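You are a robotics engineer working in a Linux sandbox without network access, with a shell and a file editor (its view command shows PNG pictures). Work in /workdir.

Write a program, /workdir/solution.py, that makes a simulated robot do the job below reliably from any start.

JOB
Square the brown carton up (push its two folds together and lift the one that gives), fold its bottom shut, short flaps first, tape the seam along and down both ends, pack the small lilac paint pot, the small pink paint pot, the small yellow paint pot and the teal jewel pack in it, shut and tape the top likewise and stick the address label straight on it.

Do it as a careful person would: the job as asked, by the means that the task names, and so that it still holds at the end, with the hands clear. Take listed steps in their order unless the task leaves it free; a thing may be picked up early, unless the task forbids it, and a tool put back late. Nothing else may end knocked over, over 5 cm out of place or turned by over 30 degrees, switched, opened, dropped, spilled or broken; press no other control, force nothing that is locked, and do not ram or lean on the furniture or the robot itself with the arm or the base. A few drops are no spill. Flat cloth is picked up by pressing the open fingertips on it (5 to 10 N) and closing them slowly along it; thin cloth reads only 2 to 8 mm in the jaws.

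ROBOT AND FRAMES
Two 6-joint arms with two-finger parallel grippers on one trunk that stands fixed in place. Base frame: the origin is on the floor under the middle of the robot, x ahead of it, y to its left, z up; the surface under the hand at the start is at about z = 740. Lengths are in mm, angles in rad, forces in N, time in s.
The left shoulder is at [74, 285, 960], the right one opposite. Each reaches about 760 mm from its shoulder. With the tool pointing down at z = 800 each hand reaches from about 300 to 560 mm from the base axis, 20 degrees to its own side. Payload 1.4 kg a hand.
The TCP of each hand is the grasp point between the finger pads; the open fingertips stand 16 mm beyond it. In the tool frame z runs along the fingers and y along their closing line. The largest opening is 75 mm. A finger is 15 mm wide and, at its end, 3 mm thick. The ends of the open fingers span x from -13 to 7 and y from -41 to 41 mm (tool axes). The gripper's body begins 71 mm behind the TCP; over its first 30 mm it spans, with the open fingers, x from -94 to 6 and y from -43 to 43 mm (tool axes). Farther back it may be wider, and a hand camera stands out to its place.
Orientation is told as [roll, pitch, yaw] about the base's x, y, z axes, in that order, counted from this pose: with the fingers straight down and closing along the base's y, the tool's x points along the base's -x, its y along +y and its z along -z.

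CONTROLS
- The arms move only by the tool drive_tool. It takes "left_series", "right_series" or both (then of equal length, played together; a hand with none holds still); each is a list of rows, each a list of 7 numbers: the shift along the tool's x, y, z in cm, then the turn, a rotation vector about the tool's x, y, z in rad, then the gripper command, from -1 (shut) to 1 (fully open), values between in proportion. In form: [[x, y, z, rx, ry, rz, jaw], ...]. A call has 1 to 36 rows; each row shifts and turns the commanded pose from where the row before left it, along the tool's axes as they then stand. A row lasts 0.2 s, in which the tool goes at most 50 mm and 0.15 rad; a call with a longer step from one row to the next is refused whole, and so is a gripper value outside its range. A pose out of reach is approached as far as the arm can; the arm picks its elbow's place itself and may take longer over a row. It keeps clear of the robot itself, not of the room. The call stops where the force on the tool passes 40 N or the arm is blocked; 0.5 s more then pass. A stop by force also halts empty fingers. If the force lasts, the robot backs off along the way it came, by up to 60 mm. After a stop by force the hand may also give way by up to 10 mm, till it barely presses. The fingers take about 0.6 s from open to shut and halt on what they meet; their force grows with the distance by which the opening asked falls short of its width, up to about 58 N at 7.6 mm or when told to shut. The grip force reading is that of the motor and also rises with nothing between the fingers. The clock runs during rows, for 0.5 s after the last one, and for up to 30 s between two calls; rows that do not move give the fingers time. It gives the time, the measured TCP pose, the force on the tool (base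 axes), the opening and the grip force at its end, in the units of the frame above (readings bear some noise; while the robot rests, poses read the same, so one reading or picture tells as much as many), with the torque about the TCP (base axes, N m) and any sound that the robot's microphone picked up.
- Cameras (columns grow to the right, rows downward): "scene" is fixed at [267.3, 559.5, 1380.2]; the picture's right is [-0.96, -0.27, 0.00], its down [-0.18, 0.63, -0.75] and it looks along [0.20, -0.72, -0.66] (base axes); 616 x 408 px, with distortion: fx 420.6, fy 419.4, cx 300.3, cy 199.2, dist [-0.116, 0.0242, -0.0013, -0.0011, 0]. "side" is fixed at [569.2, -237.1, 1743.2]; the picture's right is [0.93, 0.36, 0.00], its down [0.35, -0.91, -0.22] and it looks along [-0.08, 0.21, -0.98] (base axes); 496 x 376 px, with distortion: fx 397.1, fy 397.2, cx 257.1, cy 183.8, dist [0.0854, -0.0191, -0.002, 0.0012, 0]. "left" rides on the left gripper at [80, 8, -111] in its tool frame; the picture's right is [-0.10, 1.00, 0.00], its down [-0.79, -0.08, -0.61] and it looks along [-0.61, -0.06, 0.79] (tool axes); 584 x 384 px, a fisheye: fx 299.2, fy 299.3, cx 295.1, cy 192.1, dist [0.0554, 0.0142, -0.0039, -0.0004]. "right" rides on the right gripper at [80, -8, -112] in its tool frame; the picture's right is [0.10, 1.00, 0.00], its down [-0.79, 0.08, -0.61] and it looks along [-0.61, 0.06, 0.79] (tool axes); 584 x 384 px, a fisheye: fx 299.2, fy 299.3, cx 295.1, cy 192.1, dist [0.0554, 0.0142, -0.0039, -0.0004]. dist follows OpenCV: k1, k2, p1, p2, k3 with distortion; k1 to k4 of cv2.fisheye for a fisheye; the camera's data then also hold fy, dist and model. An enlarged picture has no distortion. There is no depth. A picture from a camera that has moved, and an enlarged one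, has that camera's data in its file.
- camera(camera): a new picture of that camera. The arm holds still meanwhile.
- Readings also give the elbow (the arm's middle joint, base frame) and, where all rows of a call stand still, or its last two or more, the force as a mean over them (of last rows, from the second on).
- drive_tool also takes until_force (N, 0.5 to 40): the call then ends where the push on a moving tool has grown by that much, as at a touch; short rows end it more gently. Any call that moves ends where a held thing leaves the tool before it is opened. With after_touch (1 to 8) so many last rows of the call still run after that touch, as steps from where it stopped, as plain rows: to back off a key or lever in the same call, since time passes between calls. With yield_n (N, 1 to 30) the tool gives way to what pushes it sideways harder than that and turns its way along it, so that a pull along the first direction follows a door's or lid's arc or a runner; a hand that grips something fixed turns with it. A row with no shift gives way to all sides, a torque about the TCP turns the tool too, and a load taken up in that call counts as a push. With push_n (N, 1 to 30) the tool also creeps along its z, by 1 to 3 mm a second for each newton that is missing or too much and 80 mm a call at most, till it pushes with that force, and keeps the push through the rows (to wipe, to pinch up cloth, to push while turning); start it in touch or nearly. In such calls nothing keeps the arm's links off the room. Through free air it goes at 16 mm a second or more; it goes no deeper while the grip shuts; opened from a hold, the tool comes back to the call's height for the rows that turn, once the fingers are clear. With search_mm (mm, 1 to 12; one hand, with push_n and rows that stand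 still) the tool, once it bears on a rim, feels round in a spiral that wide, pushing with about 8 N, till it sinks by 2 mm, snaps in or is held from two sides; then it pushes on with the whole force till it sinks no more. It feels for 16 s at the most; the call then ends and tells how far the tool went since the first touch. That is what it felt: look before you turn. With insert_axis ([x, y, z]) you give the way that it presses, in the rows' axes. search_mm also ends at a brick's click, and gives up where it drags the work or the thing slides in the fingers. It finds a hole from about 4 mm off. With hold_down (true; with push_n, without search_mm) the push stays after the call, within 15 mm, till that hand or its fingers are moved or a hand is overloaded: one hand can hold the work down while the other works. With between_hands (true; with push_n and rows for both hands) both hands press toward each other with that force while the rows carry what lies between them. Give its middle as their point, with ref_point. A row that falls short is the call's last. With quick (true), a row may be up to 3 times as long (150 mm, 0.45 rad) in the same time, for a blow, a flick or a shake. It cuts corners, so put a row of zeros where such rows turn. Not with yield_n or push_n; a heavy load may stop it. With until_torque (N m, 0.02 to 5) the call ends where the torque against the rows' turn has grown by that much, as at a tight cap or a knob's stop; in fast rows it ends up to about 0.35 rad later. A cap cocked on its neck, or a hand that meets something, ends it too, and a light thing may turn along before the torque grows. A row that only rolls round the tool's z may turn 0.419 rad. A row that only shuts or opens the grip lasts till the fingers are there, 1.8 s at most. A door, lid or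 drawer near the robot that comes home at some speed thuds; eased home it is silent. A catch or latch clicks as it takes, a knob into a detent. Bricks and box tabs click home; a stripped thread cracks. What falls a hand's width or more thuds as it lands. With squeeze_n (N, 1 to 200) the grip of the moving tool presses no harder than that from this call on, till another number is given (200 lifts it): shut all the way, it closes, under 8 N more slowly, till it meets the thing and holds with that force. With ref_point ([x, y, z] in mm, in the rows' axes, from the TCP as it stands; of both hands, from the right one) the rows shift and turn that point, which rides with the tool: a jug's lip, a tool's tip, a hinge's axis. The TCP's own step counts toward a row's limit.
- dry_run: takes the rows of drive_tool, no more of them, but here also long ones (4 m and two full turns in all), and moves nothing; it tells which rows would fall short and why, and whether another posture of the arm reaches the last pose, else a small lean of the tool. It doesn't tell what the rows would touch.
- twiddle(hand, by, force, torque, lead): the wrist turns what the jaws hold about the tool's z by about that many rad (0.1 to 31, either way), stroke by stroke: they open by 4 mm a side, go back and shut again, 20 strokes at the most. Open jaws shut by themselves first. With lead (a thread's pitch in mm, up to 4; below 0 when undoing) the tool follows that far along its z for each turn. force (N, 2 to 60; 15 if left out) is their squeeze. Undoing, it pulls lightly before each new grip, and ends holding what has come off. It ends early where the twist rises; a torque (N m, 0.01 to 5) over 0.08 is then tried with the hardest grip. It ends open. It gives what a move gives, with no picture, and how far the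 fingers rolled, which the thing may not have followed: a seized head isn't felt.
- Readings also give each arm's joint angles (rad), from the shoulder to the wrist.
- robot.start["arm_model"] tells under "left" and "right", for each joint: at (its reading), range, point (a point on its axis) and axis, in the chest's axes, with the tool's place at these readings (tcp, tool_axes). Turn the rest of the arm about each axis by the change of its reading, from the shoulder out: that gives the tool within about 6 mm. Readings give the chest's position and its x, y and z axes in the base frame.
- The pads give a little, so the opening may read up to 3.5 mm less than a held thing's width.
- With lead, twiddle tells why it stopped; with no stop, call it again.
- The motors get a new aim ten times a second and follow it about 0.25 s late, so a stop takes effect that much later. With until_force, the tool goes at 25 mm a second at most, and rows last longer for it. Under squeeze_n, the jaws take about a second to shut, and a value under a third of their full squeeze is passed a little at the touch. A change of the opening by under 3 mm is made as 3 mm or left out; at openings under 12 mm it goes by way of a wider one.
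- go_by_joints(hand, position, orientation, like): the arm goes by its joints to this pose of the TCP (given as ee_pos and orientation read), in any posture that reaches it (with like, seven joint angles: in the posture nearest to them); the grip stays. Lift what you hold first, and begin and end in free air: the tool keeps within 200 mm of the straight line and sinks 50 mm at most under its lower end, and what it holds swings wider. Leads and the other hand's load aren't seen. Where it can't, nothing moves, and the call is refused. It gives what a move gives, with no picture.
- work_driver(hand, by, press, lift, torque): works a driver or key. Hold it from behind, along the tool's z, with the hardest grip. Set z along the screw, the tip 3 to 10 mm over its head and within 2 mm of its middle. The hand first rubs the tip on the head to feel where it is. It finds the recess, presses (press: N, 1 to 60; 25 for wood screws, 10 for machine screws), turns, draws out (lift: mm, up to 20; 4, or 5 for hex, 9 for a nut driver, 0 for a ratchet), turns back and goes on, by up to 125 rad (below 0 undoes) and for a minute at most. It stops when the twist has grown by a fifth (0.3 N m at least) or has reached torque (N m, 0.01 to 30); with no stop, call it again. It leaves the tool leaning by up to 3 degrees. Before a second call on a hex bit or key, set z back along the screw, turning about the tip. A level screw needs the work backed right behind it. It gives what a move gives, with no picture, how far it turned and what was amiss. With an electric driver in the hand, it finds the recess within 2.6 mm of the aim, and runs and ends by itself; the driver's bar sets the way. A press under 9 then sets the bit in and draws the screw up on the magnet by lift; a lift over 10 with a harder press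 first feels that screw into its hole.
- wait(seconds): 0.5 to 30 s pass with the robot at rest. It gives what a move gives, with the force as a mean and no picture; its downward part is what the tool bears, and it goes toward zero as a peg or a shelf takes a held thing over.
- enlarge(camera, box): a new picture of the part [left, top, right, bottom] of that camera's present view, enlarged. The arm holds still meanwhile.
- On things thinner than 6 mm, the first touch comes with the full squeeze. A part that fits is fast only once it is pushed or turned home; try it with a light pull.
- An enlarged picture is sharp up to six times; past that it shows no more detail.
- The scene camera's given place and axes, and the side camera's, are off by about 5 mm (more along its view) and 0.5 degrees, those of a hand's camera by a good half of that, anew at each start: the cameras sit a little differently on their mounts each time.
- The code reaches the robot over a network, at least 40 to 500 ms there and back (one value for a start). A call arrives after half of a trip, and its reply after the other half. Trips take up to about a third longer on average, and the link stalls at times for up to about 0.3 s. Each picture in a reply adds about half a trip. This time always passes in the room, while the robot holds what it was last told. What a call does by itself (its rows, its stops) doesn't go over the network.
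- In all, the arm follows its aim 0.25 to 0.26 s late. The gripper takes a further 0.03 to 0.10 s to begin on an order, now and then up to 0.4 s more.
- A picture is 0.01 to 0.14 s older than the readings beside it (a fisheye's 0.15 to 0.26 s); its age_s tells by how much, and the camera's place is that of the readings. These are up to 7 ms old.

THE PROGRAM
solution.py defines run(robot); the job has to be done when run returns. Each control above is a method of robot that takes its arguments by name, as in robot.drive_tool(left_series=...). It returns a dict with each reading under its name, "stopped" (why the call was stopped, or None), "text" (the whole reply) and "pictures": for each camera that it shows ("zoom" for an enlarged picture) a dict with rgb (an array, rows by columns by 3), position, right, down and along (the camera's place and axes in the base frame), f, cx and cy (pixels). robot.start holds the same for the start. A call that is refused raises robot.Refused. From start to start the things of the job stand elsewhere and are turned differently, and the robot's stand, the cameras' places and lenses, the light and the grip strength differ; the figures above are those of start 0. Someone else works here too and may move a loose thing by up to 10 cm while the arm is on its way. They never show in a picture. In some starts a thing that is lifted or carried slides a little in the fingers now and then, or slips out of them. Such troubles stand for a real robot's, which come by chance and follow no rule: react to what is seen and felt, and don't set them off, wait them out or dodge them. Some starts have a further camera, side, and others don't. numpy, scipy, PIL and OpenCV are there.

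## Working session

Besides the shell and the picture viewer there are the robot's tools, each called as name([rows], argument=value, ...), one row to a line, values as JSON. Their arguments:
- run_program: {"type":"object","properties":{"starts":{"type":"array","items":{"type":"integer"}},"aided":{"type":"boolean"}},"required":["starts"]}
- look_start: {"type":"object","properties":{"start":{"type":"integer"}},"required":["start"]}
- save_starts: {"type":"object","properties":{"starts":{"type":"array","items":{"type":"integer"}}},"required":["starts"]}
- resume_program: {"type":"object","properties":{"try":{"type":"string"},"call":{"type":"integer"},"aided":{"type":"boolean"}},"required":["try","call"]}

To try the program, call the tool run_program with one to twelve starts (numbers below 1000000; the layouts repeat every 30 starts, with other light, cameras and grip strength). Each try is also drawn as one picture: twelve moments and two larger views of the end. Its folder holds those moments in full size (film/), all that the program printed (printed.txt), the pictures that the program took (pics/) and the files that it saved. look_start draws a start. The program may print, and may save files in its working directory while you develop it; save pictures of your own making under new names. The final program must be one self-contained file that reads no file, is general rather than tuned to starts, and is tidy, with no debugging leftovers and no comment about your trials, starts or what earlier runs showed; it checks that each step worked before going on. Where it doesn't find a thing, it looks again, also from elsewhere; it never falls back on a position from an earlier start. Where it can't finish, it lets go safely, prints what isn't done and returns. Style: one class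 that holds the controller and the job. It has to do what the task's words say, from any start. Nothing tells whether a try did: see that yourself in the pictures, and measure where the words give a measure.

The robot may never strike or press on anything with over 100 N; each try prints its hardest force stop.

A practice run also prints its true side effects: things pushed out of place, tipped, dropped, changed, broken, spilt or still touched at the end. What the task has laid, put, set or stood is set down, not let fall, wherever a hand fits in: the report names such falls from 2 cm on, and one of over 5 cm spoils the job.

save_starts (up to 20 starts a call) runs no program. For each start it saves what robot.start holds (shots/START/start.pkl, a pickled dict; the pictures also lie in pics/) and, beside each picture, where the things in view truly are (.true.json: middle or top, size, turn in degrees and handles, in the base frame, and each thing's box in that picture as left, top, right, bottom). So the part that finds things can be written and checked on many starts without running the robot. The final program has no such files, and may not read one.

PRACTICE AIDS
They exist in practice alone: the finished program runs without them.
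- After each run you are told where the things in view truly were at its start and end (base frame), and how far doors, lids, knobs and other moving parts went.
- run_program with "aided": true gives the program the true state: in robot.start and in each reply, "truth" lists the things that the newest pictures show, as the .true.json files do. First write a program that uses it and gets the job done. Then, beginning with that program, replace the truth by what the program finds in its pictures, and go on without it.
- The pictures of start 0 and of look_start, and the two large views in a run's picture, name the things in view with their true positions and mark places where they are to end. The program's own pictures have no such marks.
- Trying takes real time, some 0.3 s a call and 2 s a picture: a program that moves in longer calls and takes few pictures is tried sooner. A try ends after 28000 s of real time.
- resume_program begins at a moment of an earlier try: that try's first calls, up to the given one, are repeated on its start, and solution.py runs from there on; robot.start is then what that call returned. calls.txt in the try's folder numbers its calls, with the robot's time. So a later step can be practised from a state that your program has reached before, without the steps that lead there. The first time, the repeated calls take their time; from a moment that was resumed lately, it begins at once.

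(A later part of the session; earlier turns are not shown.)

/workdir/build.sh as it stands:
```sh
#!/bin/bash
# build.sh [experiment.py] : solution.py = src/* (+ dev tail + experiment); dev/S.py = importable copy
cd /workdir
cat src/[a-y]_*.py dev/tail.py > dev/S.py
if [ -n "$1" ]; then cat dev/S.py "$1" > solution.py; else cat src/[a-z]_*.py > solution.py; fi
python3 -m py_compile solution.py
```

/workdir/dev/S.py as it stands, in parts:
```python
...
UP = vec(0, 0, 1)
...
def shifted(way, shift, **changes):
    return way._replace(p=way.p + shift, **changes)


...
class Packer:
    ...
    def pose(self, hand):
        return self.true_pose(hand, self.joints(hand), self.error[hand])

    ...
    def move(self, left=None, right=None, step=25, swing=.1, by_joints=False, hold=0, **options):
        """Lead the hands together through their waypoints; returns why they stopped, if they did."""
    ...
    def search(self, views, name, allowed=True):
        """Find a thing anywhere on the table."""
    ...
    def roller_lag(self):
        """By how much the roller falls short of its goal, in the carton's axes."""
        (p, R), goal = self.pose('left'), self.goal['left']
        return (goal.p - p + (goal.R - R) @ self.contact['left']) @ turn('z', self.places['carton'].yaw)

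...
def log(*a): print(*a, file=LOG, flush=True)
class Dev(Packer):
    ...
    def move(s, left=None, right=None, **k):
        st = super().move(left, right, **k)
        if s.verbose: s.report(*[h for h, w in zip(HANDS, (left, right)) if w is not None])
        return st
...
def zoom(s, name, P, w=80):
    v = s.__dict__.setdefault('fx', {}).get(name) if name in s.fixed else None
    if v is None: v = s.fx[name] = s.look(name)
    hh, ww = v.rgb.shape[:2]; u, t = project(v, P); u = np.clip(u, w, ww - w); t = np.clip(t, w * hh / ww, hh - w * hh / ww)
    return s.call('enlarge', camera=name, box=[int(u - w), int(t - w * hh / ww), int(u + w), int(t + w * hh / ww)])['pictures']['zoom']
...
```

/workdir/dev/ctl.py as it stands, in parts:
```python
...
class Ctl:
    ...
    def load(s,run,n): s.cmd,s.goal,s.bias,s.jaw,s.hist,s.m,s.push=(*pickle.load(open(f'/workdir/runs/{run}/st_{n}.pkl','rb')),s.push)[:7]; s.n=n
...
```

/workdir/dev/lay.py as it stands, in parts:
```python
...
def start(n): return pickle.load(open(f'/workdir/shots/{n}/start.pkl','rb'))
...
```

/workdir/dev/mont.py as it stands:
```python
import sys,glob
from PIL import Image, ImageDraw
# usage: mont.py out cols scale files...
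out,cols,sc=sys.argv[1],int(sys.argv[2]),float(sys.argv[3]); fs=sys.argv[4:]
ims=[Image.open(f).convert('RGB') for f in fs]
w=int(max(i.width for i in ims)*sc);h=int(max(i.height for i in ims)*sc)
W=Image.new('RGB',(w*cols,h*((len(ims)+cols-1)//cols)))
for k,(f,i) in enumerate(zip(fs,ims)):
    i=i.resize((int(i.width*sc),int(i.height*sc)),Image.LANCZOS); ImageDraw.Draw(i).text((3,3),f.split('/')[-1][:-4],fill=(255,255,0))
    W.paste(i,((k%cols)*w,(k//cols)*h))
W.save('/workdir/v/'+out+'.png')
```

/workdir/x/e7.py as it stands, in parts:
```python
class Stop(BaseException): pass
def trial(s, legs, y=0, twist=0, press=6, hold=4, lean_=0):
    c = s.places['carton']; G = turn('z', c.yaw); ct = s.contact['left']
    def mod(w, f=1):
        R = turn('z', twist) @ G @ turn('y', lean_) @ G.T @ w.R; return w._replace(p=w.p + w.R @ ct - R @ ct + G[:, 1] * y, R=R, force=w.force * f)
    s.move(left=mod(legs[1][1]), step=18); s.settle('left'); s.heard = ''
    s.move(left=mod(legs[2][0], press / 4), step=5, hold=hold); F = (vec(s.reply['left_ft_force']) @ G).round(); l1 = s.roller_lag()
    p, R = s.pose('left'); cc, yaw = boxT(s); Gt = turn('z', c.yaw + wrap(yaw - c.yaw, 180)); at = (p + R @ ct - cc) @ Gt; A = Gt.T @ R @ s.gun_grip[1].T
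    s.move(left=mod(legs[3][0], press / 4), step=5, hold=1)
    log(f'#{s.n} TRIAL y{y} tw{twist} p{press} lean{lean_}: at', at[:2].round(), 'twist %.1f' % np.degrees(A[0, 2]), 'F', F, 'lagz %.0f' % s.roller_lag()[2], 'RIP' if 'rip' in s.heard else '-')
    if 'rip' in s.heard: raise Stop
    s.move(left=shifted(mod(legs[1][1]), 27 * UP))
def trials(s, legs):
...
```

resume_program(try="081_start24", call=293, aided=true)

```text
start 24: the program ran to its end; ended at 569 s after 54 calls; force stops 0; side effects: class carton back is still touched; class carton front bottom is still touched; class gun is still touched; class carton back bottom is still touched; picture: runs/082_start24/film.png
truly, at the start (base frame, mm): brown carton middle [411.0, 33.0, 742.0], turned -72.0 degrees; small lilac paint pot middle [312.0, -321.0, 759.0], turned 157.0 degrees; brown carton inside top [368.0, 19.0, 818.0], turned -72.0 degrees; small pink paint pot middle [469.0, -315.0, 759.0], turned -79.0 degrees; small yellow paint pot middle [297.0, -185.0, 759.0], turned -104.0 degrees; teal jewel pack middle [377.0, -411.0, 753.0], turned 26.0 degrees; address label middle [601.0, -312.0, 815.0], turned -96.0 degrees; brown carton left bottom flap middle [319.0, 39.0, 748.0], turned to 0.0 degrees (shut 90.0, open 0.0); brown carton front bottom flap middle [326.0, 5.0, 742.0], turned to 0.0 degrees (shut 90.0, open 0.0); brown carton left wall middle [400.0, 66.0, 748.0], turned to 2.0 degrees (shut 90.0, open 0.0); brown carton back bottom flap middle [374.0, -138.0, 751.0], turned to 0.0 degrees (shut 90.0, open 0.0); brown carton right bottom flap middle [388.0, -170.0, 744.0], turned to -0.0 degrees (shut 90.0, open 0.0); brown carton back wall middle [458.0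, -110.0, 751.0], turned to 178.0 degrees (shut 90.0, open 0.0); brown carton left top flap middle [480.0, 93.0, 748.0], turned to 0.0 degrees (shut 90.0, open 0.0); brown carton front top flap middle [495.0, 61.0, 742.0], turned to 0.0 degrees (shut 90.0, open 0.0); label feeder middle [627.0, -314.0, 777.0], turned -96.0 degrees
truly, at the end (base frame, mm): brown carton middle [380.0, 69.0, 866.0], turned -157.0 degrees; small lilac paint pot middle [312.0, -321.0, 759.0], turned 157.0 degrees; brown carton inside top [410.0, -2.0, 911.0], turned -157.0 degrees; small pink paint pot middle [469.0, -315.0, 759.0], turned -79.0 degrees; small yellow paint pot middle [297.0, -185.0, 759.0], turned -104.0 degrees; teal jewel pack middle [377.0, -411.0, 753.0], turned 26.0 degrees; address label middle [601.0, -312.0, 815.0], turned -96.0 degrees; brown carton left bottom flap middle [476.0, 27.0, 911.0], turned to 93.6 degrees (shut 90.0, open 0.0); brown carton front bottom flap middle [395.0, 34.0, 917.0], turned to 90.5 degrees (shut 90.0, open 0.0); brown carton back bottom flap middle [422.0, -39.0, 918.0], turned to 88.6 degrees (shut 90.0, open 0.0); brown carton left wall middle [511.0, 41.0, 866.0], turned to 88.2 degrees (shut 90.0, open 0.0); red tape gun middle [233.0, -78.0, 1038.0], turned 106.0 degrees; brown carton back wall middle [437.0, -74.0, 866.0], turned to 91.8 degrees (shut 90.0, open 0.0); brown carton right bottom flap middle [341.0, -33.0, 912.0], turned to 92.4 degrees (shut 90.0, open 0.0); brown carton left top flap middle [511.0, 41.0, 781.0], turned to 1.1 degrees (shut 90.0, open 0.0); brown carton front top flap middle [380.0, 69.0, 778.0], turned to -0.5 degrees (shut 90.0, open 0.0)
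truly, parts that move: brown carton left bottom flap turns from 90 (shut) to 0 (open) degrees: 0 at the start, 0 to 93.6 on the way, 93.6 at the end; brown carton front bottom flap turns from 90 (shut) to 0 (open) degrees: 0 at the start, 0 to 90.5 on the way, 90.5 at the end; brown carton left wall turns from 90 (shut) to 0 (open) degrees: 2 at the start, 2 to 88.2 on the way, 88.2 at the end; brown carton back bottom flap turns from 90 (shut) to 0 (open) degrees: 0 at the start, 0 to 88.6 on the way, 88.6 at the end; brown carton right bottom flap turns from 90 (shut) to 0 (open) degrees: -0 at the start, -0 to 92.5 on the way, 92.4 at the end; brown carton back wall turns from 90 (shut) to 0 (open) degrees: 178 at the start, 91.8 to 178 on the way, 91.8 at the end; brown carton left top flap turns from 90 (shut) to 0 (open) degrees: 0 at the start, 0 to 1.1 on the way, 1.1 at the end; brown carton front top flap turns from 90 (shut) to 0 (open) degrees: 0 at the start, -0.5 to 0.3 on the way, -0.5 at the end
```

```bash
cd /workdir; grep TRIAL runs/082_start24/log.txt; (cat x/e6.py; echo "TRIALS=[dict(press=7,twist=y) for y in (12,9,7,5,3.5,2,1,0)]") > x/e7.py; ./build.sh x/e7.py
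```

```text
#298 TRIAL y30 tw0 p7 lean0: at [-126.   29.] twist -2.2 F [-8. -2. -3.] lagz 8 -
#304 TRIAL y24 tw0 p7 lean0: at [-126.   22.] twist -2.1 F [-9. -2. -2.] lagz 8 -
#310 TRIAL y19 tw0 p7 lean0: at [-126.   18.] twist -2.3 F [-8. -1. -3.] lagz 6 -
#316 TRIAL y15 tw0 p7 lean0: at [-126.   15.] twist -2.1 F [-8. -4. -2.] lagz 5 -
#322 TRIAL y12 tw0 p7 lean0: at [-127.   11.] twist -2.6 F [-8. -2. -4.] lagz 8 -
#328 TRIAL y9 tw0 p7 lean0: at [-126.    9.] twist -3.2 F [-9. -2. -3.] lagz 9 -
#334 TRIAL y6 tw0 p7 lean0: at [-126.    3.] twist -3.4 F [-9. -2. -4.] lagz 7 -
#340 TRIAL y3 tw0 p7 lean0: at [-127.    5.] twist -3.7 F [-9.  1. -5.] lagz 10 -
#346 TRIAL y0 tw0 p7 lean0: at [-126.   -2.] twist -3.4 F [-8. -3. -4.] lagz 8 -
```

```bash
cd /workdir; python3 - <<'E'
s=open('x/e6.py').read()
s=s.replace("""    if 'rip' in s.heard: raise Stop
    s.move(left=shifted(mod(legs[1][1]), 27 * UP))""","""    s.heard = ''; s.move(left=shifted(mod(legs[1][1]), 75 * UP - 15 * G[:, 0]), step=8, hold=2); p, R = s.pose('left'); zoom(s, 'scene', p + R @ ct, 40)
    log('      pulled', s.roller_lag(), s.heard)
    if 'rip' in s.heard: raise Stop""")
open('x/e6.py','w').write(s)
E
(cat x/e6.py; echo "TRIALS=[dict(press=7,twist=t) for t in (-8,-4,-2,0,2,4,7)]") > x/e7.py; ./build.sh x/e7.py
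```

```text
(no output)
```

resume_program(try="081_start24", call=293, aided=false)

```text
start 24: the program ran to its end; ended at 565 s after 50 calls; force stops 0; side effects: class carton back is still touched; class carton front bottom is still touched; class gun is still touched; class carton back bottom is still touched; picture: runs/083_start24/film.png
truly, at the start (base frame, mm): brown carton middle [411.0, 33.0, 742.0], turned -72.0 degrees; small lilac paint pot middle [312.0, -321.0, 759.0], turned 157.0 degrees; brown carton inside top [368.0, 19.0, 818.0], turned -72.0 degrees; small pink paint pot middle [469.0, -315.0, 759.0], turned -79.0 degrees; small yellow paint pot middle [297.0, -185.0, 759.0], turned -104.0 degrees; teal jewel pack middle [377.0, -411.0, 753.0], turned 26.0 degrees; address label middle [601.0, -312.0, 815.0], turned -96.0 degrees; brown carton left bottom flap middle [319.0, 39.0, 748.0], turned to 0.0 degrees (shut 90.0, open 0.0); brown carton front bottom flap middle [326.0, 5.0, 742.0], turned to 0.0 degrees (shut 90.0, open 0.0); brown carton left wall middle [400.0, 66.0, 748.0], turned to 2.0 degrees (shut 90.0, open 0.0); brown carton back bottom flap middle [374.0, -138.0, 751.0], turned to 0.0 degrees (shut 90.0, open 0.0); brown carton right bottom flap middle [388.0, -170.0, 744.0], turned to -0.0 degrees (shut 90.0, open 0.0); brown carton back wall middle [458.0, -110.0, 751.0], turned to 178.0 degrees (shut 90.0, open 0.0); brown carton left top flap middle [480.0, 93.0, 748.0], turned to 0.0 degrees (shut 90.0, open 0.0); brown carton front top flap middle [495.0, 61.0, 742.0], turned to 0.0 degrees (shut 90.0, open 0.0); label feeder middle [627.0, -314.0, 777.0], turned -96.0 degrees
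truly, at the end (base frame, mm): brown carton middle [383.0, 69.0, 866.0], turned -157.0 degrees; small lilac paint pot middle [312.0, -321.0, 759.0], turned 157.0 degrees; brown carton inside top [413.0, -1.0, 911.0], turned -157.0 degrees; small pink paint pot middle [469.0, -315.0, 759.0], turned -79.0 degrees; small yellow paint pot middle [297.0, -185.0, 759.0], turned -104.0 degrees; teal jewel pack middle [377.0, -411.0, 753.0], turned 26.0 degrees; address label middle [601.0, -312.0, 815.0], turned -96.0 degrees; brown carton left bottom flap middle [478.0, 27.0, 911.0], turned to 93.6 degrees (shut 90.0, open 0.0); brown carton front bottom flap middle [398.0, 34.0, 917.0], turned to 90.5 degrees (shut 90.0, open 0.0); brown carton back bottom flap middle [424.0, -39.0, 918.0], turned to 88.6 degrees (shut 90.0, open 0.0); red tape gun middle [220.0, -90.0, 1081.0], turned 118.0 degrees; brown carton left wall middle [514.0, 41.0, 866.0], turned to 88.3 degrees (shut 90.0, open 0.0); brown carton back wall middle [438.0, -74.0, 866.0], turned to 91.7 degrees (shut 90.0, open 0.0); brown carton right bottom flap middle [343.0, -32.0, 912.0], turned to 92.4 degrees (shut 90.0, open 0.0); brown carton left top flap middle [513.0, 40.0, 781.0], turned to 1.1 degrees (shut 90.0, open 0.0); brown carton front top flap middle [383.0, 70.0, 778.0], turned to -0.6 degrees (shut 90.0, open 0.0)
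truly, parts that move: brown carton left bottom flap turns from 90 (shut) to 0 (open) degrees: 0 at the start, 0 to 93.6 on the way, 93.6 at the end; brown carton front bottom flap turns from 90 (shut) to 0 (open) degrees: 0 at the start, 0 to 90.5 on the way, 90.5 at the end; brown carton left wall turns from 90 (shut) to 0 (open) degrees: 2 at the start, 2 to 88.3 on the way, 88.3 at the end; brown carton back bottom flap turns from 90 (shut) to 0 (open) degrees: 0 at the start, 0 to 88.6 on the way, 88.6 at the end; brown carton right bottom flap turns from 90 (shut) to 0 (open) degrees: -0 at the start, -0 to 92.4 on the way, 92.4 at the end; brown carton back wall turns from 90 (shut) to 0 (open) degrees: 178 at the start, 91.7 to 178 on the way, 91.7 at the end; brown carton left top flap turns from 90 (shut) to 0 (open) degrees: 0 at the start, 0 to 1.1 on the way, 1.1 at the end; brown carton front top flap turns from 90 (shut) to 0 (open) degrees: 0 at the start, -0.6 to 0.3 on the way, -0.6 at the end
```

```bash
cd /workdir; grep "TRIAL\|pulled" runs/083_start24/log.txt; ls runs/083_start24/pics/*zoom.png | wc -l; python3 dev/mont.py out 4 .6 runs/083_start24/pics/*zoom.png
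```

```text
#298 TRIAL y0 tw-8 p7 lean0: at [-125.    1.] twist 5.7 F [-9.  2. -4.] lagz 10 -
      pulled [-6.3  4.4 -0.4] 
#306 TRIAL y0 tw-4 p7 lean0: at [-124.   -1.] twist 2.6 F [-9.  2. -3.] lagz 9 -
      pulled [-1.2  5.1 -0.8] 
#313 TRIAL y0 tw-2 p7 lean0: at [-123.    4.] twist 0.1 F [-8.  2. -5.] lagz 9 -
      pulled [-3.7  2.1 -0.7] 
#320 TRIAL y0 tw0 p7 lean0: at [-122.    1.] twist -1.2 F [-8. -4. -2.] lagz 7 -
      pulled [-4.5  4.3 -1.6] 
#327 TRIAL y0 tw2 p7 lean0: at [-122.    2.] twist -4.0 F [-8. -4. -3.] lagz 10 -
      pulled [-2.7  4.3 -1.4] 
#334 TRIAL y0 tw4 p7 lean0: at [-121.    2.] twist -5.8 F [-8. -4. -4.] lagz 9 -
      pulled [-2.6  3.5 -0.3] 
#341 TRIAL y0 tw7 p7 lean0: at [-120.    6.] twist -8.9 F [-8. -4. -5.] lagz 8 -
      pulled [-2.6  3.5  1.5] 
7
```

View /workdir/v/out.png

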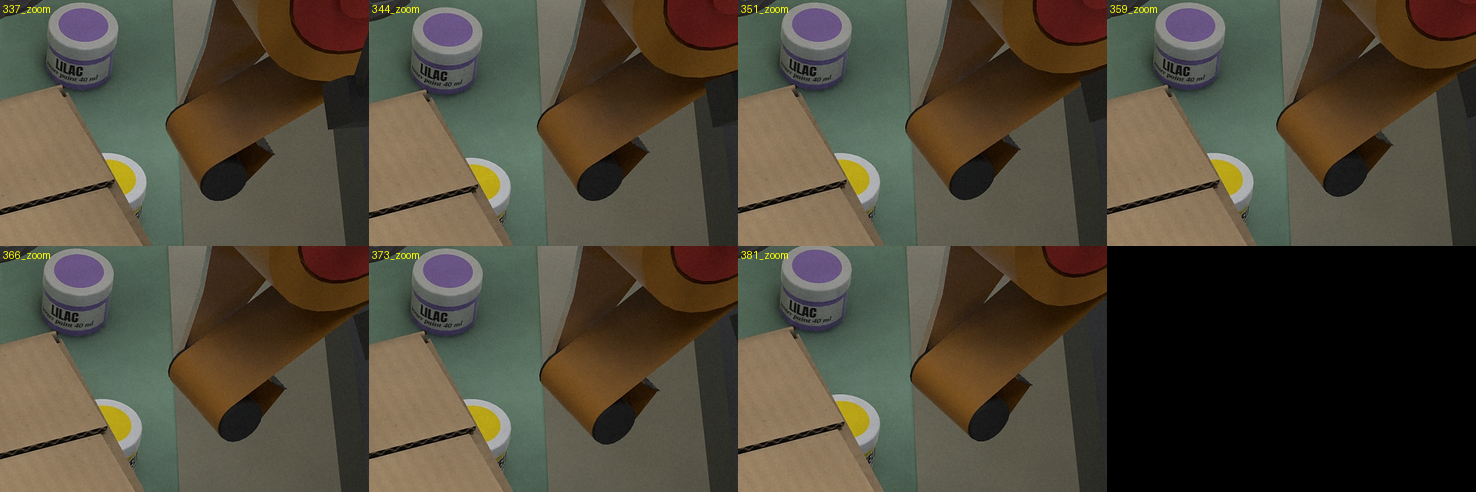

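```bash
cd /workdir; sed -i "s/'lagz %.0f' % s.roller_lag()\[2\],/'lagz %.0f' % s.roller_lag()[2], 'z %.0f w %.1f' % (at[2] - 7.7, s.width('left')),/" x/e6.py; (cat x/e6.py; echo "TRIALS=[dict(press=7,lean_=t) for t in (-4,-8,-12,5,9)]") > x/e7.py; ./build.sh x/e7.py
```

```text
(no output)
```

resume_program(try="081_start24", call=293, aided=false)

```text
start 24: the program ran to its end; ended at 545 s after 36 calls; force stops 0; side effects: class carton back is still touched; class carton front bottom is still touched; class gun is still touched; class carton back bottom is still touched; picture: runs/084_start24/film.png
truly, at the start (base frame, mm): brown carton middle [411.0, 33.0, 742.0], turned -72.0 degrees; small lilac paint pot middle [312.0, -321.0, 759.0], turned 157.0 degrees; brown carton inside top [368.0, 19.0, 818.0], turned -72.0 degrees; small pink paint pot middle [469.0, -315.0, 759.0], turned -79.0 degrees; small yellow paint pot middle [297.0, -185.0, 759.0], turned -104.0 degrees; teal jewel pack middle [377.0, -411.0, 753.0], turned 26.0 degrees; address label middle [601.0, -312.0, 815.0], turned -96.0 degrees; brown carton left bottom flap middle [319.0, 39.0, 748.0], turned to 0.0 degrees (shut 90.0, open 0.0); brown carton front bottom flap middle [326.0, 5.0, 742.0], turned to 0.0 degrees (shut 90.0, open 0.0); brown carton left wall middle [400.0, 66.0, 748.0], turned to 2.0 degrees (shut 90.0, open 0.0); brown carton back bottom flap middle [374.0, -138.0, 751.0], turned to 0.0 degrees (shut 90.0, open 0.0); brown carton right bottom flap middle [388.0, -170.0, 744.0], turned to -0.0 degrees (shut 90.0, open 0.0); brown carton back wall middle [458.0, -110.0, 751.0], turned to 178.0 degrees (shut 90.0, open 0.0); brown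 carton left top flap middle [480.0, 93.0, 748.0], turned to 0.0 degrees (shut 90.0, open 0.0); brown carton front top flap middle [495.0, 61.0, 742.0], turned to 0.0 degrees (shut 90.0, open 0.0); label feeder middle [627.0, -314.0, 777.0], turned -96.0 degrees
truly, at the end (base frame, mm): brown carton middle [378.0, 68.0, 866.0], turned -156.0 degrees; small lilac paint pot middle [312.0, -321.0, 759.0], turned 157.0 degrees; brown carton inside top [409.0, -2.0, 911.0], turned -156.0 degrees; small pink paint pot middle [469.0, -315.0, 759.0], turned -79.0 degrees; small yellow paint pot middle [297.0, -185.0, 759.0], turned -104.0 degrees; teal jewel pack middle [377.0, -411.0, 753.0], turned 26.0 degrees; address label middle [601.0, -312.0, 815.0], turned -96.0 degrees; brown carton left bottom flap middle [474.0, 28.0, 911.0], turned to 93.6 degrees (shut 90.0, open 0.0); brown carton front bottom flap middle [393.0, 33.0, 917.0], turned to 90.5 degrees (shut 90.0, open 0.0); brown carton back bottom flap middle [420.0, -39.0, 918.0], turned to 88.6 degrees (shut 90.0, open 0.0); red tape gun middle [241.0, -74.0, 1090.0], turned 169.0 degrees; brown carton left wall middle [509.0, 42.0, 866.0], turned to 88.3 degrees (shut 90.0, open 0.0); brown carton back wall middle [436.0, -74.0, 866.0], turned to 91.7 degrees (shut 90.0, open 0.0); brown carton right bottom flap middle [340.0, -34.0, 912.0], turned to 92.4 degrees (shut 90.0, open 0.0); brown carton left top flap middle [508.0, 42.0, 781.0], turned to 1.1 degrees (shut 90.0, open 0.0); brown carton front top flap middle [378.0, 68.0, 778.0], turned to -0.1 degrees (shut 90.0, open 0.0)
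truly, parts that move: brown carton left bottom flap turns from 90 (shut) to 0 (open) degrees: 0 at the start, 0 to 93.6 on the way, 93.6 at the end; brown carton front bottom flap turns from 90 (shut) to 0 (open) degrees: 0 at the start, 0 to 90.5 on the way, 90.5 at the end; brown carton left wall turns from 90 (shut) to 0 (open) degrees: 2 at the start, 2 to 88.3 on the way, 88.3 at the end; brown carton back bottom flap turns from 90 (shut) to 0 (open) degrees: 0 at the start, 0 to 88.6 on the way, 88.6 at the end; brown carton right bottom flap turns from 90 (shut) to 0 (open) degrees: -0 at the start, -0 to 92.4 on the way, 92.4 at the end; brown carton back wall turns from 90 (shut) to 0 (open) degrees: 178 at the start, 91.7 to 178 on the way, 91.7 at the end; brown carton left top flap turns from 90 (shut) to 0 (open) degrees: 0 at the start, 0 to 1.1 on the way, 1.1 at the end; brown carton front top flap turns from 90 (shut) to 0 (open) degrees: 0 at the start, -0.1 to 0.3 on the way, -0.1 at the end
```

```bash
cd /workdir; grep "TRIAL\|pulled\|note" runs/084_start24/log.txt | cut -c1-200
```

```text
#298 TRIAL y0 tw0 p7 lean-4: at [-126.    0.] twist -1.2 F [-8. -5. -3.] lagz 5 z -54 w 21.8 -
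      pulled [-6.3  4.6 -4.1] 
#306 TRIAL y0 tw0 p7 lean-8: at [-125.    1.] twist -1.2 F [-9. -3. -3.] lagz 10 z -57 w 21.8 -
      pulled [-1.2  1.8  1.8] 
#313 TRIAL y0 tw0 p7 lean-12: at [-124.    3.] twist -1.6 F [-10.  -3.  -4.] lagz 4 z -54 w 21.8 -
      pulled [-4.9  4.2 -6.6] 
#320 TRIAL y0 tw0 p7 lean5: at [-125.    2.] twist -0.7 F [-9.  0. -3.] lagz 9 z -56 w 21.8 -
      pulled [-7.2  5.1 -0.7] 
#327 TRIAL y0 tw0 p7 lean9: at [-126.    3.] twist -1.6 F [-9.  4. -4.] lagz 11 z -59 w 21.8 -
      pulled [-5.6  4.7 -0.6] 
```

```bash
cd /workdir; python3 - <<'E'
s=open('x/e6.py').read()
s=s.replace("lean_=0):","lean_=0, z0=0, z1=0, st=5):").replace("s.move(left=mod(legs[1][1]), step=18)","s.move(left=shifted(mod(legs[1][1]), z0 * UP), step=18)").replace("s.move(left=mod(legs[2][0], press / 4), step=5","s.move(left=shifted(mod(legs[2][0], press / 4), z0 * UP), step=5").replace("s.move(left=mod(legs[3][0], press / 4), step=5","s.move(left=shifted(mod(legs[3][0], press / 4), z1 * UP), step=st").replace("lean{lean_}:","z{z0},{z1} st{st}:")
s=s.replace("    if 'rip' in s.heard: raise Stop\n","    if 'rip' in s.heard or got: raise Stop\n").replace("    s.heard = ''; s.move(left=shifted(mod(legs[1][1]), 75","    got = 'rip' in s.heard; s.heard = ''; s.move(left=shifted(mod(legs[1][1]), 75")
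open('x/e6.py','w').write(s)
E
(cat x/e6.py; echo "TRIALS=[dict(press=7,z0=-14),dict(press=7,z0=16,z1=12),dict(press=7,z1=12),dict(press=7,st=12),dict(press=5.5),dict(press=5),dict(press=4.5),dict(press=4)]") > x/e7.py; ./build.sh x/e7.py
```

```text
(no output)
```

resume_program(try="081_start24", call=293, aided=false)

```text
start 24: the program ran to its end; ended at 575 s after 57 calls; force stops 0; side effects: class carton back is still touched; class carton front bottom is still touched; class gun is still touched; class carton back bottom is still touched; picture: runs/085_start24/film.png
truly, at the start (base frame, mm): brown carton middle [411.0, 33.0, 742.0], turned -72.0 degrees; small lilac paint pot middle [312.0, -321.0, 759.0], turned 157.0 degrees; brown carton inside top [368.0, 19.0, 818.0], turned -72.0 degrees; small pink paint pot middle [469.0, -315.0, 759.0], turned -79.0 degrees; small yellow paint pot middle [297.0, -185.0, 759.0], turned -104.0 degrees; teal jewel pack middle [377.0, -411.0, 753.0], turned 26.0 degrees; address label middle [601.0, -312.0, 815.0], turned -96.0 degrees; brown carton left bottom flap middle [319.0, 39.0, 748.0], turned to 0.0 degrees (shut 90.0, open 0.0); brown carton front bottom flap middle [326.0, 5.0, 742.0], turned to 0.0 degrees (shut 90.0, open 0.0); brown carton left wall middle [400.0, 66.0, 748.0], turned to 2.0 degrees (shut 90.0, open 0.0); brown carton back bottom flap middle [374.0, -138.0, 751.0], turned to 0.0 degrees (shut 90.0, open 0.0); brown carton right bottom flap middle [388.0, -170.0, 744.0], turned to -0.0 degrees (shut 90.0, open 0.0); brown carton back wall middle [458.0, -110.0, 751.0], turned to 178.0 degrees (shut 90.0, open 0.0); brown carton left top flap middle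 [480.0, 93.0, 748.0], turned to 0.0 degrees (shut 90.0, open 0.0); brown carton front top flap middle [495.0, 61.0, 742.0], turned to 0.0 degrees (shut 90.0, open 0.0); label feeder middle [627.0, -314.0, 777.0], turned -96.0 degrees
truly, at the end (base frame, mm): brown carton middle [378.0, 68.0, 866.0], turned -156.0 degrees; small lilac paint pot middle [312.0, -321.0, 759.0], turned 157.0 degrees; brown carton inside top [409.0, -2.0, 911.0], turned -156.0 degrees; small pink paint pot middle [469.0, -315.0, 759.0], turned -79.0 degrees; small yellow paint pot middle [297.0, -185.0, 759.0], turned -104.0 degrees; teal jewel pack middle [377.0, -411.0, 753.0], turned 26.0 degrees; address label middle [601.0, -312.0, 815.0], turned -96.0 degrees; brown carton left bottom flap middle [474.0, 28.0, 911.0], turned to 93.6 degrees (shut 90.0, open 0.0); brown carton front bottom flap middle [393.0, 33.0, 917.0], turned to 90.5 degrees (shut 90.0, open 0.0); brown carton back bottom flap middle [421.0, -39.0, 918.0], turned to 88.6 degrees (shut 90.0, open 0.0); red tape gun middle [218.0, -86.0, 1083.0], turned 111.0 degrees; brown carton left wall middle [509.0, 42.0, 866.0], turned to 88.3 degrees (shut 90.0, open 0.0); brown carton back wall middle [436.0, -74.0, 866.0], turned to 91.8 degrees (shut 90.0, open 0.0); brown carton right bottom flap middle [340.0, -34.0, 912.0], turned to 92.4 degrees (shut 90.0, open 0.0); brown carton left top flap middle [509.0, 42.0, 781.0], turned to 1.1 degrees (shut 90.0, open 0.0); brown carton front top flap middle [378.0, 68.0, 778.0], turned to -0.3 degrees (shut 90.0, open 0.0)
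truly, parts that move: brown carton left bottom flap turns from 90 (shut) to 0 (open) degrees: 0 at the start, 0 to 93.6 on the way, 93.6 at the end; brown carton front bottom flap turns from 90 (shut) to 0 (open) degrees: 0 at the start, 0 to 90.5 on the way, 90.5 at the end; brown carton left wall turns from 90 (shut) to 0 (open) degrees: 2 at the start, 2 to 88.3 on the way, 88.3 at the end; brown carton back bottom flap turns from 90 (shut) to 0 (open) degrees: 0 at the start, 0 to 88.6 on the way, 88.6 at the end; brown carton right bottom flap turns from 90 (shut) to 0 (open) degrees: -0 at the start, -0 to 92.4 on the way, 92.4 at the end; brown carton back wall turns from 90 (shut) to 0 (open) degrees: 178 at the start, 91.8 to 178 on the way, 91.8 at the end; brown carton left top flap turns from 90 (shut) to 0 (open) degrees: 0 at the start, 0 to 1.1 on the way, 1.1 at the end; brown carton front top flap turns from 90 (shut) to 0 (open) degrees: 0 at the start, -0.3 to 0.3 on the way, -0.3 at the end
```

```bash
cd /workdir; grep "TRIAL\|pulled\|note" runs/085_start24/log.txt | cut -c1-200; python3 dev/mont.py out 2 .8 $(ls runs/085_start24/pics/*zoom.png | tail -2)
```

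```text
#298 TRIAL y0 tw0 p7 z-14,0 st5: at [-126.    1.] twist -1.1 F [-8. -3. -3.] lagz 12 z -70 w 21.8 -
      pulled [-5.3  3.8  0.9] 
#306 TRIAL y0 tw0 p7 z16,12 st5: at [-126.   -1.] twist -1.2 F [-8. -2. -4.] lagz 8 z -38 w 21.8 -
      pulled [-3.7  3.  -1.2] 
#313 TRIAL y0 tw0 p7 z0,12 st5: at [-126.    3.] twist -1.3 F [-8. -1. -3.] lagz 8 z -56 w 21.8 -
      pulled [-5.3  3.2 -1.1] 
#320 TRIAL y0 tw0 p7 z0,0 st12: at [-126.    3.] twist -1.0 F [-8. -3. -2.] lagz 5 z -58 w 21.8 -
      pulled [-5.3  4.1  0.3] 
#327 TRIAL y0 tw0 p5.5 z0,0 st5: at [-128.    1.] twist -1.1 F [-7. -2. -3.] lagz 8 z -56 w 21.8 -
      pulled [-2.3  4.7 -0.4] 
#334 TRIAL y0 tw0 p5 z0,0 st5: at [-127.    4.] twist -1.1 F [-7. -1. -3.] lagz 8 z -59 w 21.8 -
      pulled [-2.3  2.6 -0.5] 
#341 TRIAL y0 tw0 p4.5 z0,0 st5: at [-127.    3.] twist -0.9 F [-6. -3. -4.] lagz 7 z -59 w 21.8 -
      pulled [-3.4  3.8  2.1] 
#348 TRIAL y0 tw0 p4 z0,0 st5: at [-127.    2.] twist -1.2 F [-5.  0. -5.] lagz 5 z -56 w 21.8 -
      pulled [-1.9  5.3  0.2] 
```

View /workdir/v/out.png

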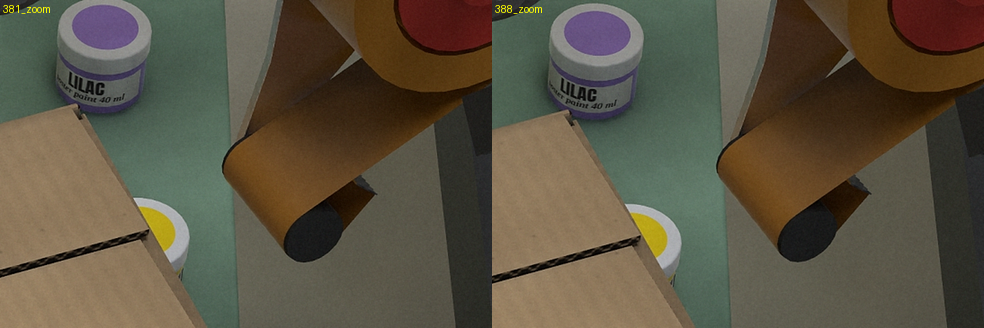

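```bash
cd /workdir/v; cat > t6.py <<'E'
import glob,re,pickle,os
for f in sorted(glob.glob('../runs/0[78]*/log.txt')):
    L=open(f).read(); run=f.split('/')[2]
    for m in re.finditer(r'#(\d+)   leg 2 r err \[(.*?)\] F \[(.*?)\] w0',L):
        n=int(m[1]); 
        if 'tape_seam' not in L[max(0,m.start()-1500):m.start()]: continue
        T={}
        for c in range(n,n+7):
            for g in glob.glob(f'../runs/{run}/views/{c:03d}_*'): T.update(pickle.load(open(g,'rb'))[1])
        r=re.search(r'#(\d+) note: None heard: rip',L[m.end():m.end()+1500])
        print(run,n,'rip after',r and int(r[1])-n,{''.join(w[0] for w in k.split()[2:]):t['now'] for k,t in T.items() if 'now' in t and t['now']>30},m[3])
E
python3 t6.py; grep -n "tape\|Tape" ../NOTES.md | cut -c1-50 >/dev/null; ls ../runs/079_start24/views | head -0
```

```text
070_start5 310 rip after 11 {'lbf': 94.9, 'fbf': 90.5, 'bbf': 89.5, 'lw': 88.2, 'bw': 91.8, 'rbf': 93.4} -0.  2. 20.
072_start5 388 rip after 9 {'lbf': 95.3, 'fbf': 90.7, 'bbf': 88.6, 'lw': 90.5, 'rbf': 97.9, 'bw': 89.5} -2. -0. 21.
077_start24 298 rip after 15 {'lbf': 93.4, 'fbf': 90.4, 'bbf': 88.6, 'lw': 87.9, 'bw': 92.1, 'rbf': 91.0} -1.  1. 22.
077_start5 383 rip after 9 {'lbf': 93.4, 'fbf': 90.5, 'bbf': 88.7, 'lw': 88.2, 'bw': 91.8, 'rbf': 95.0} -1.  1. 20.
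077_start7 278 rip after 9 {'lbf': 92.7, 'fbf': 90.4, 'bbf': 88.3, 'lw': 87.7, 'rbf': 92.7, 'bw': 92.3} -2.  1. 22.
079_start24 295 rip after None {'lbf': 93.5, 'fbf': 90.4, 'bbf': 88.6, 'lw': 88.0, 'bw': 92.0, 'rbf': 92.5} -1. -0. 20.
079_start4 322 rip after 9 {'lbf': 90.0, 'fbf': 90.3, 'bbf': 88.9, 'lw': 87.4, 'bw': 92.6, 'rbf': 94.9} -1.  2. 20.
079_start5 348 rip after 8 {'lbf': 94.6, 'fbf': 90.5, 'bbf': 88.7, 'lw': 88.0, 'bw': 92.0, 'rbf': 96.0} -2.  1. 20.
079_start5 818 rip after 8 {'ltf': 94.5, 'btf': 90.3, 'ftf': 88.7, 'lw': 88.2, 'bw': 91.8, 'lbf': 89.7, 'bbf': 90.0, 'rtf': 90.1, 'rw': 88.2, 'fbf': 90.0} -2.  3. 20.
080_start24 311 rip after 20 {'lbf': 93.5, 'fbf': 90.4, 'bbf': 88.7, 'lw': 88.0, 'bw': 92.0, 'rbf': 92.4} -0.  1. 20.
081_start24 290 rip after 32 {'lbf': 93.5, 'fbf': 90.5, 'bbf': 88.6, 'lw': 88.2, 'bw': 91.8, 'rbf': 92.4} -1.  1. 20.
```

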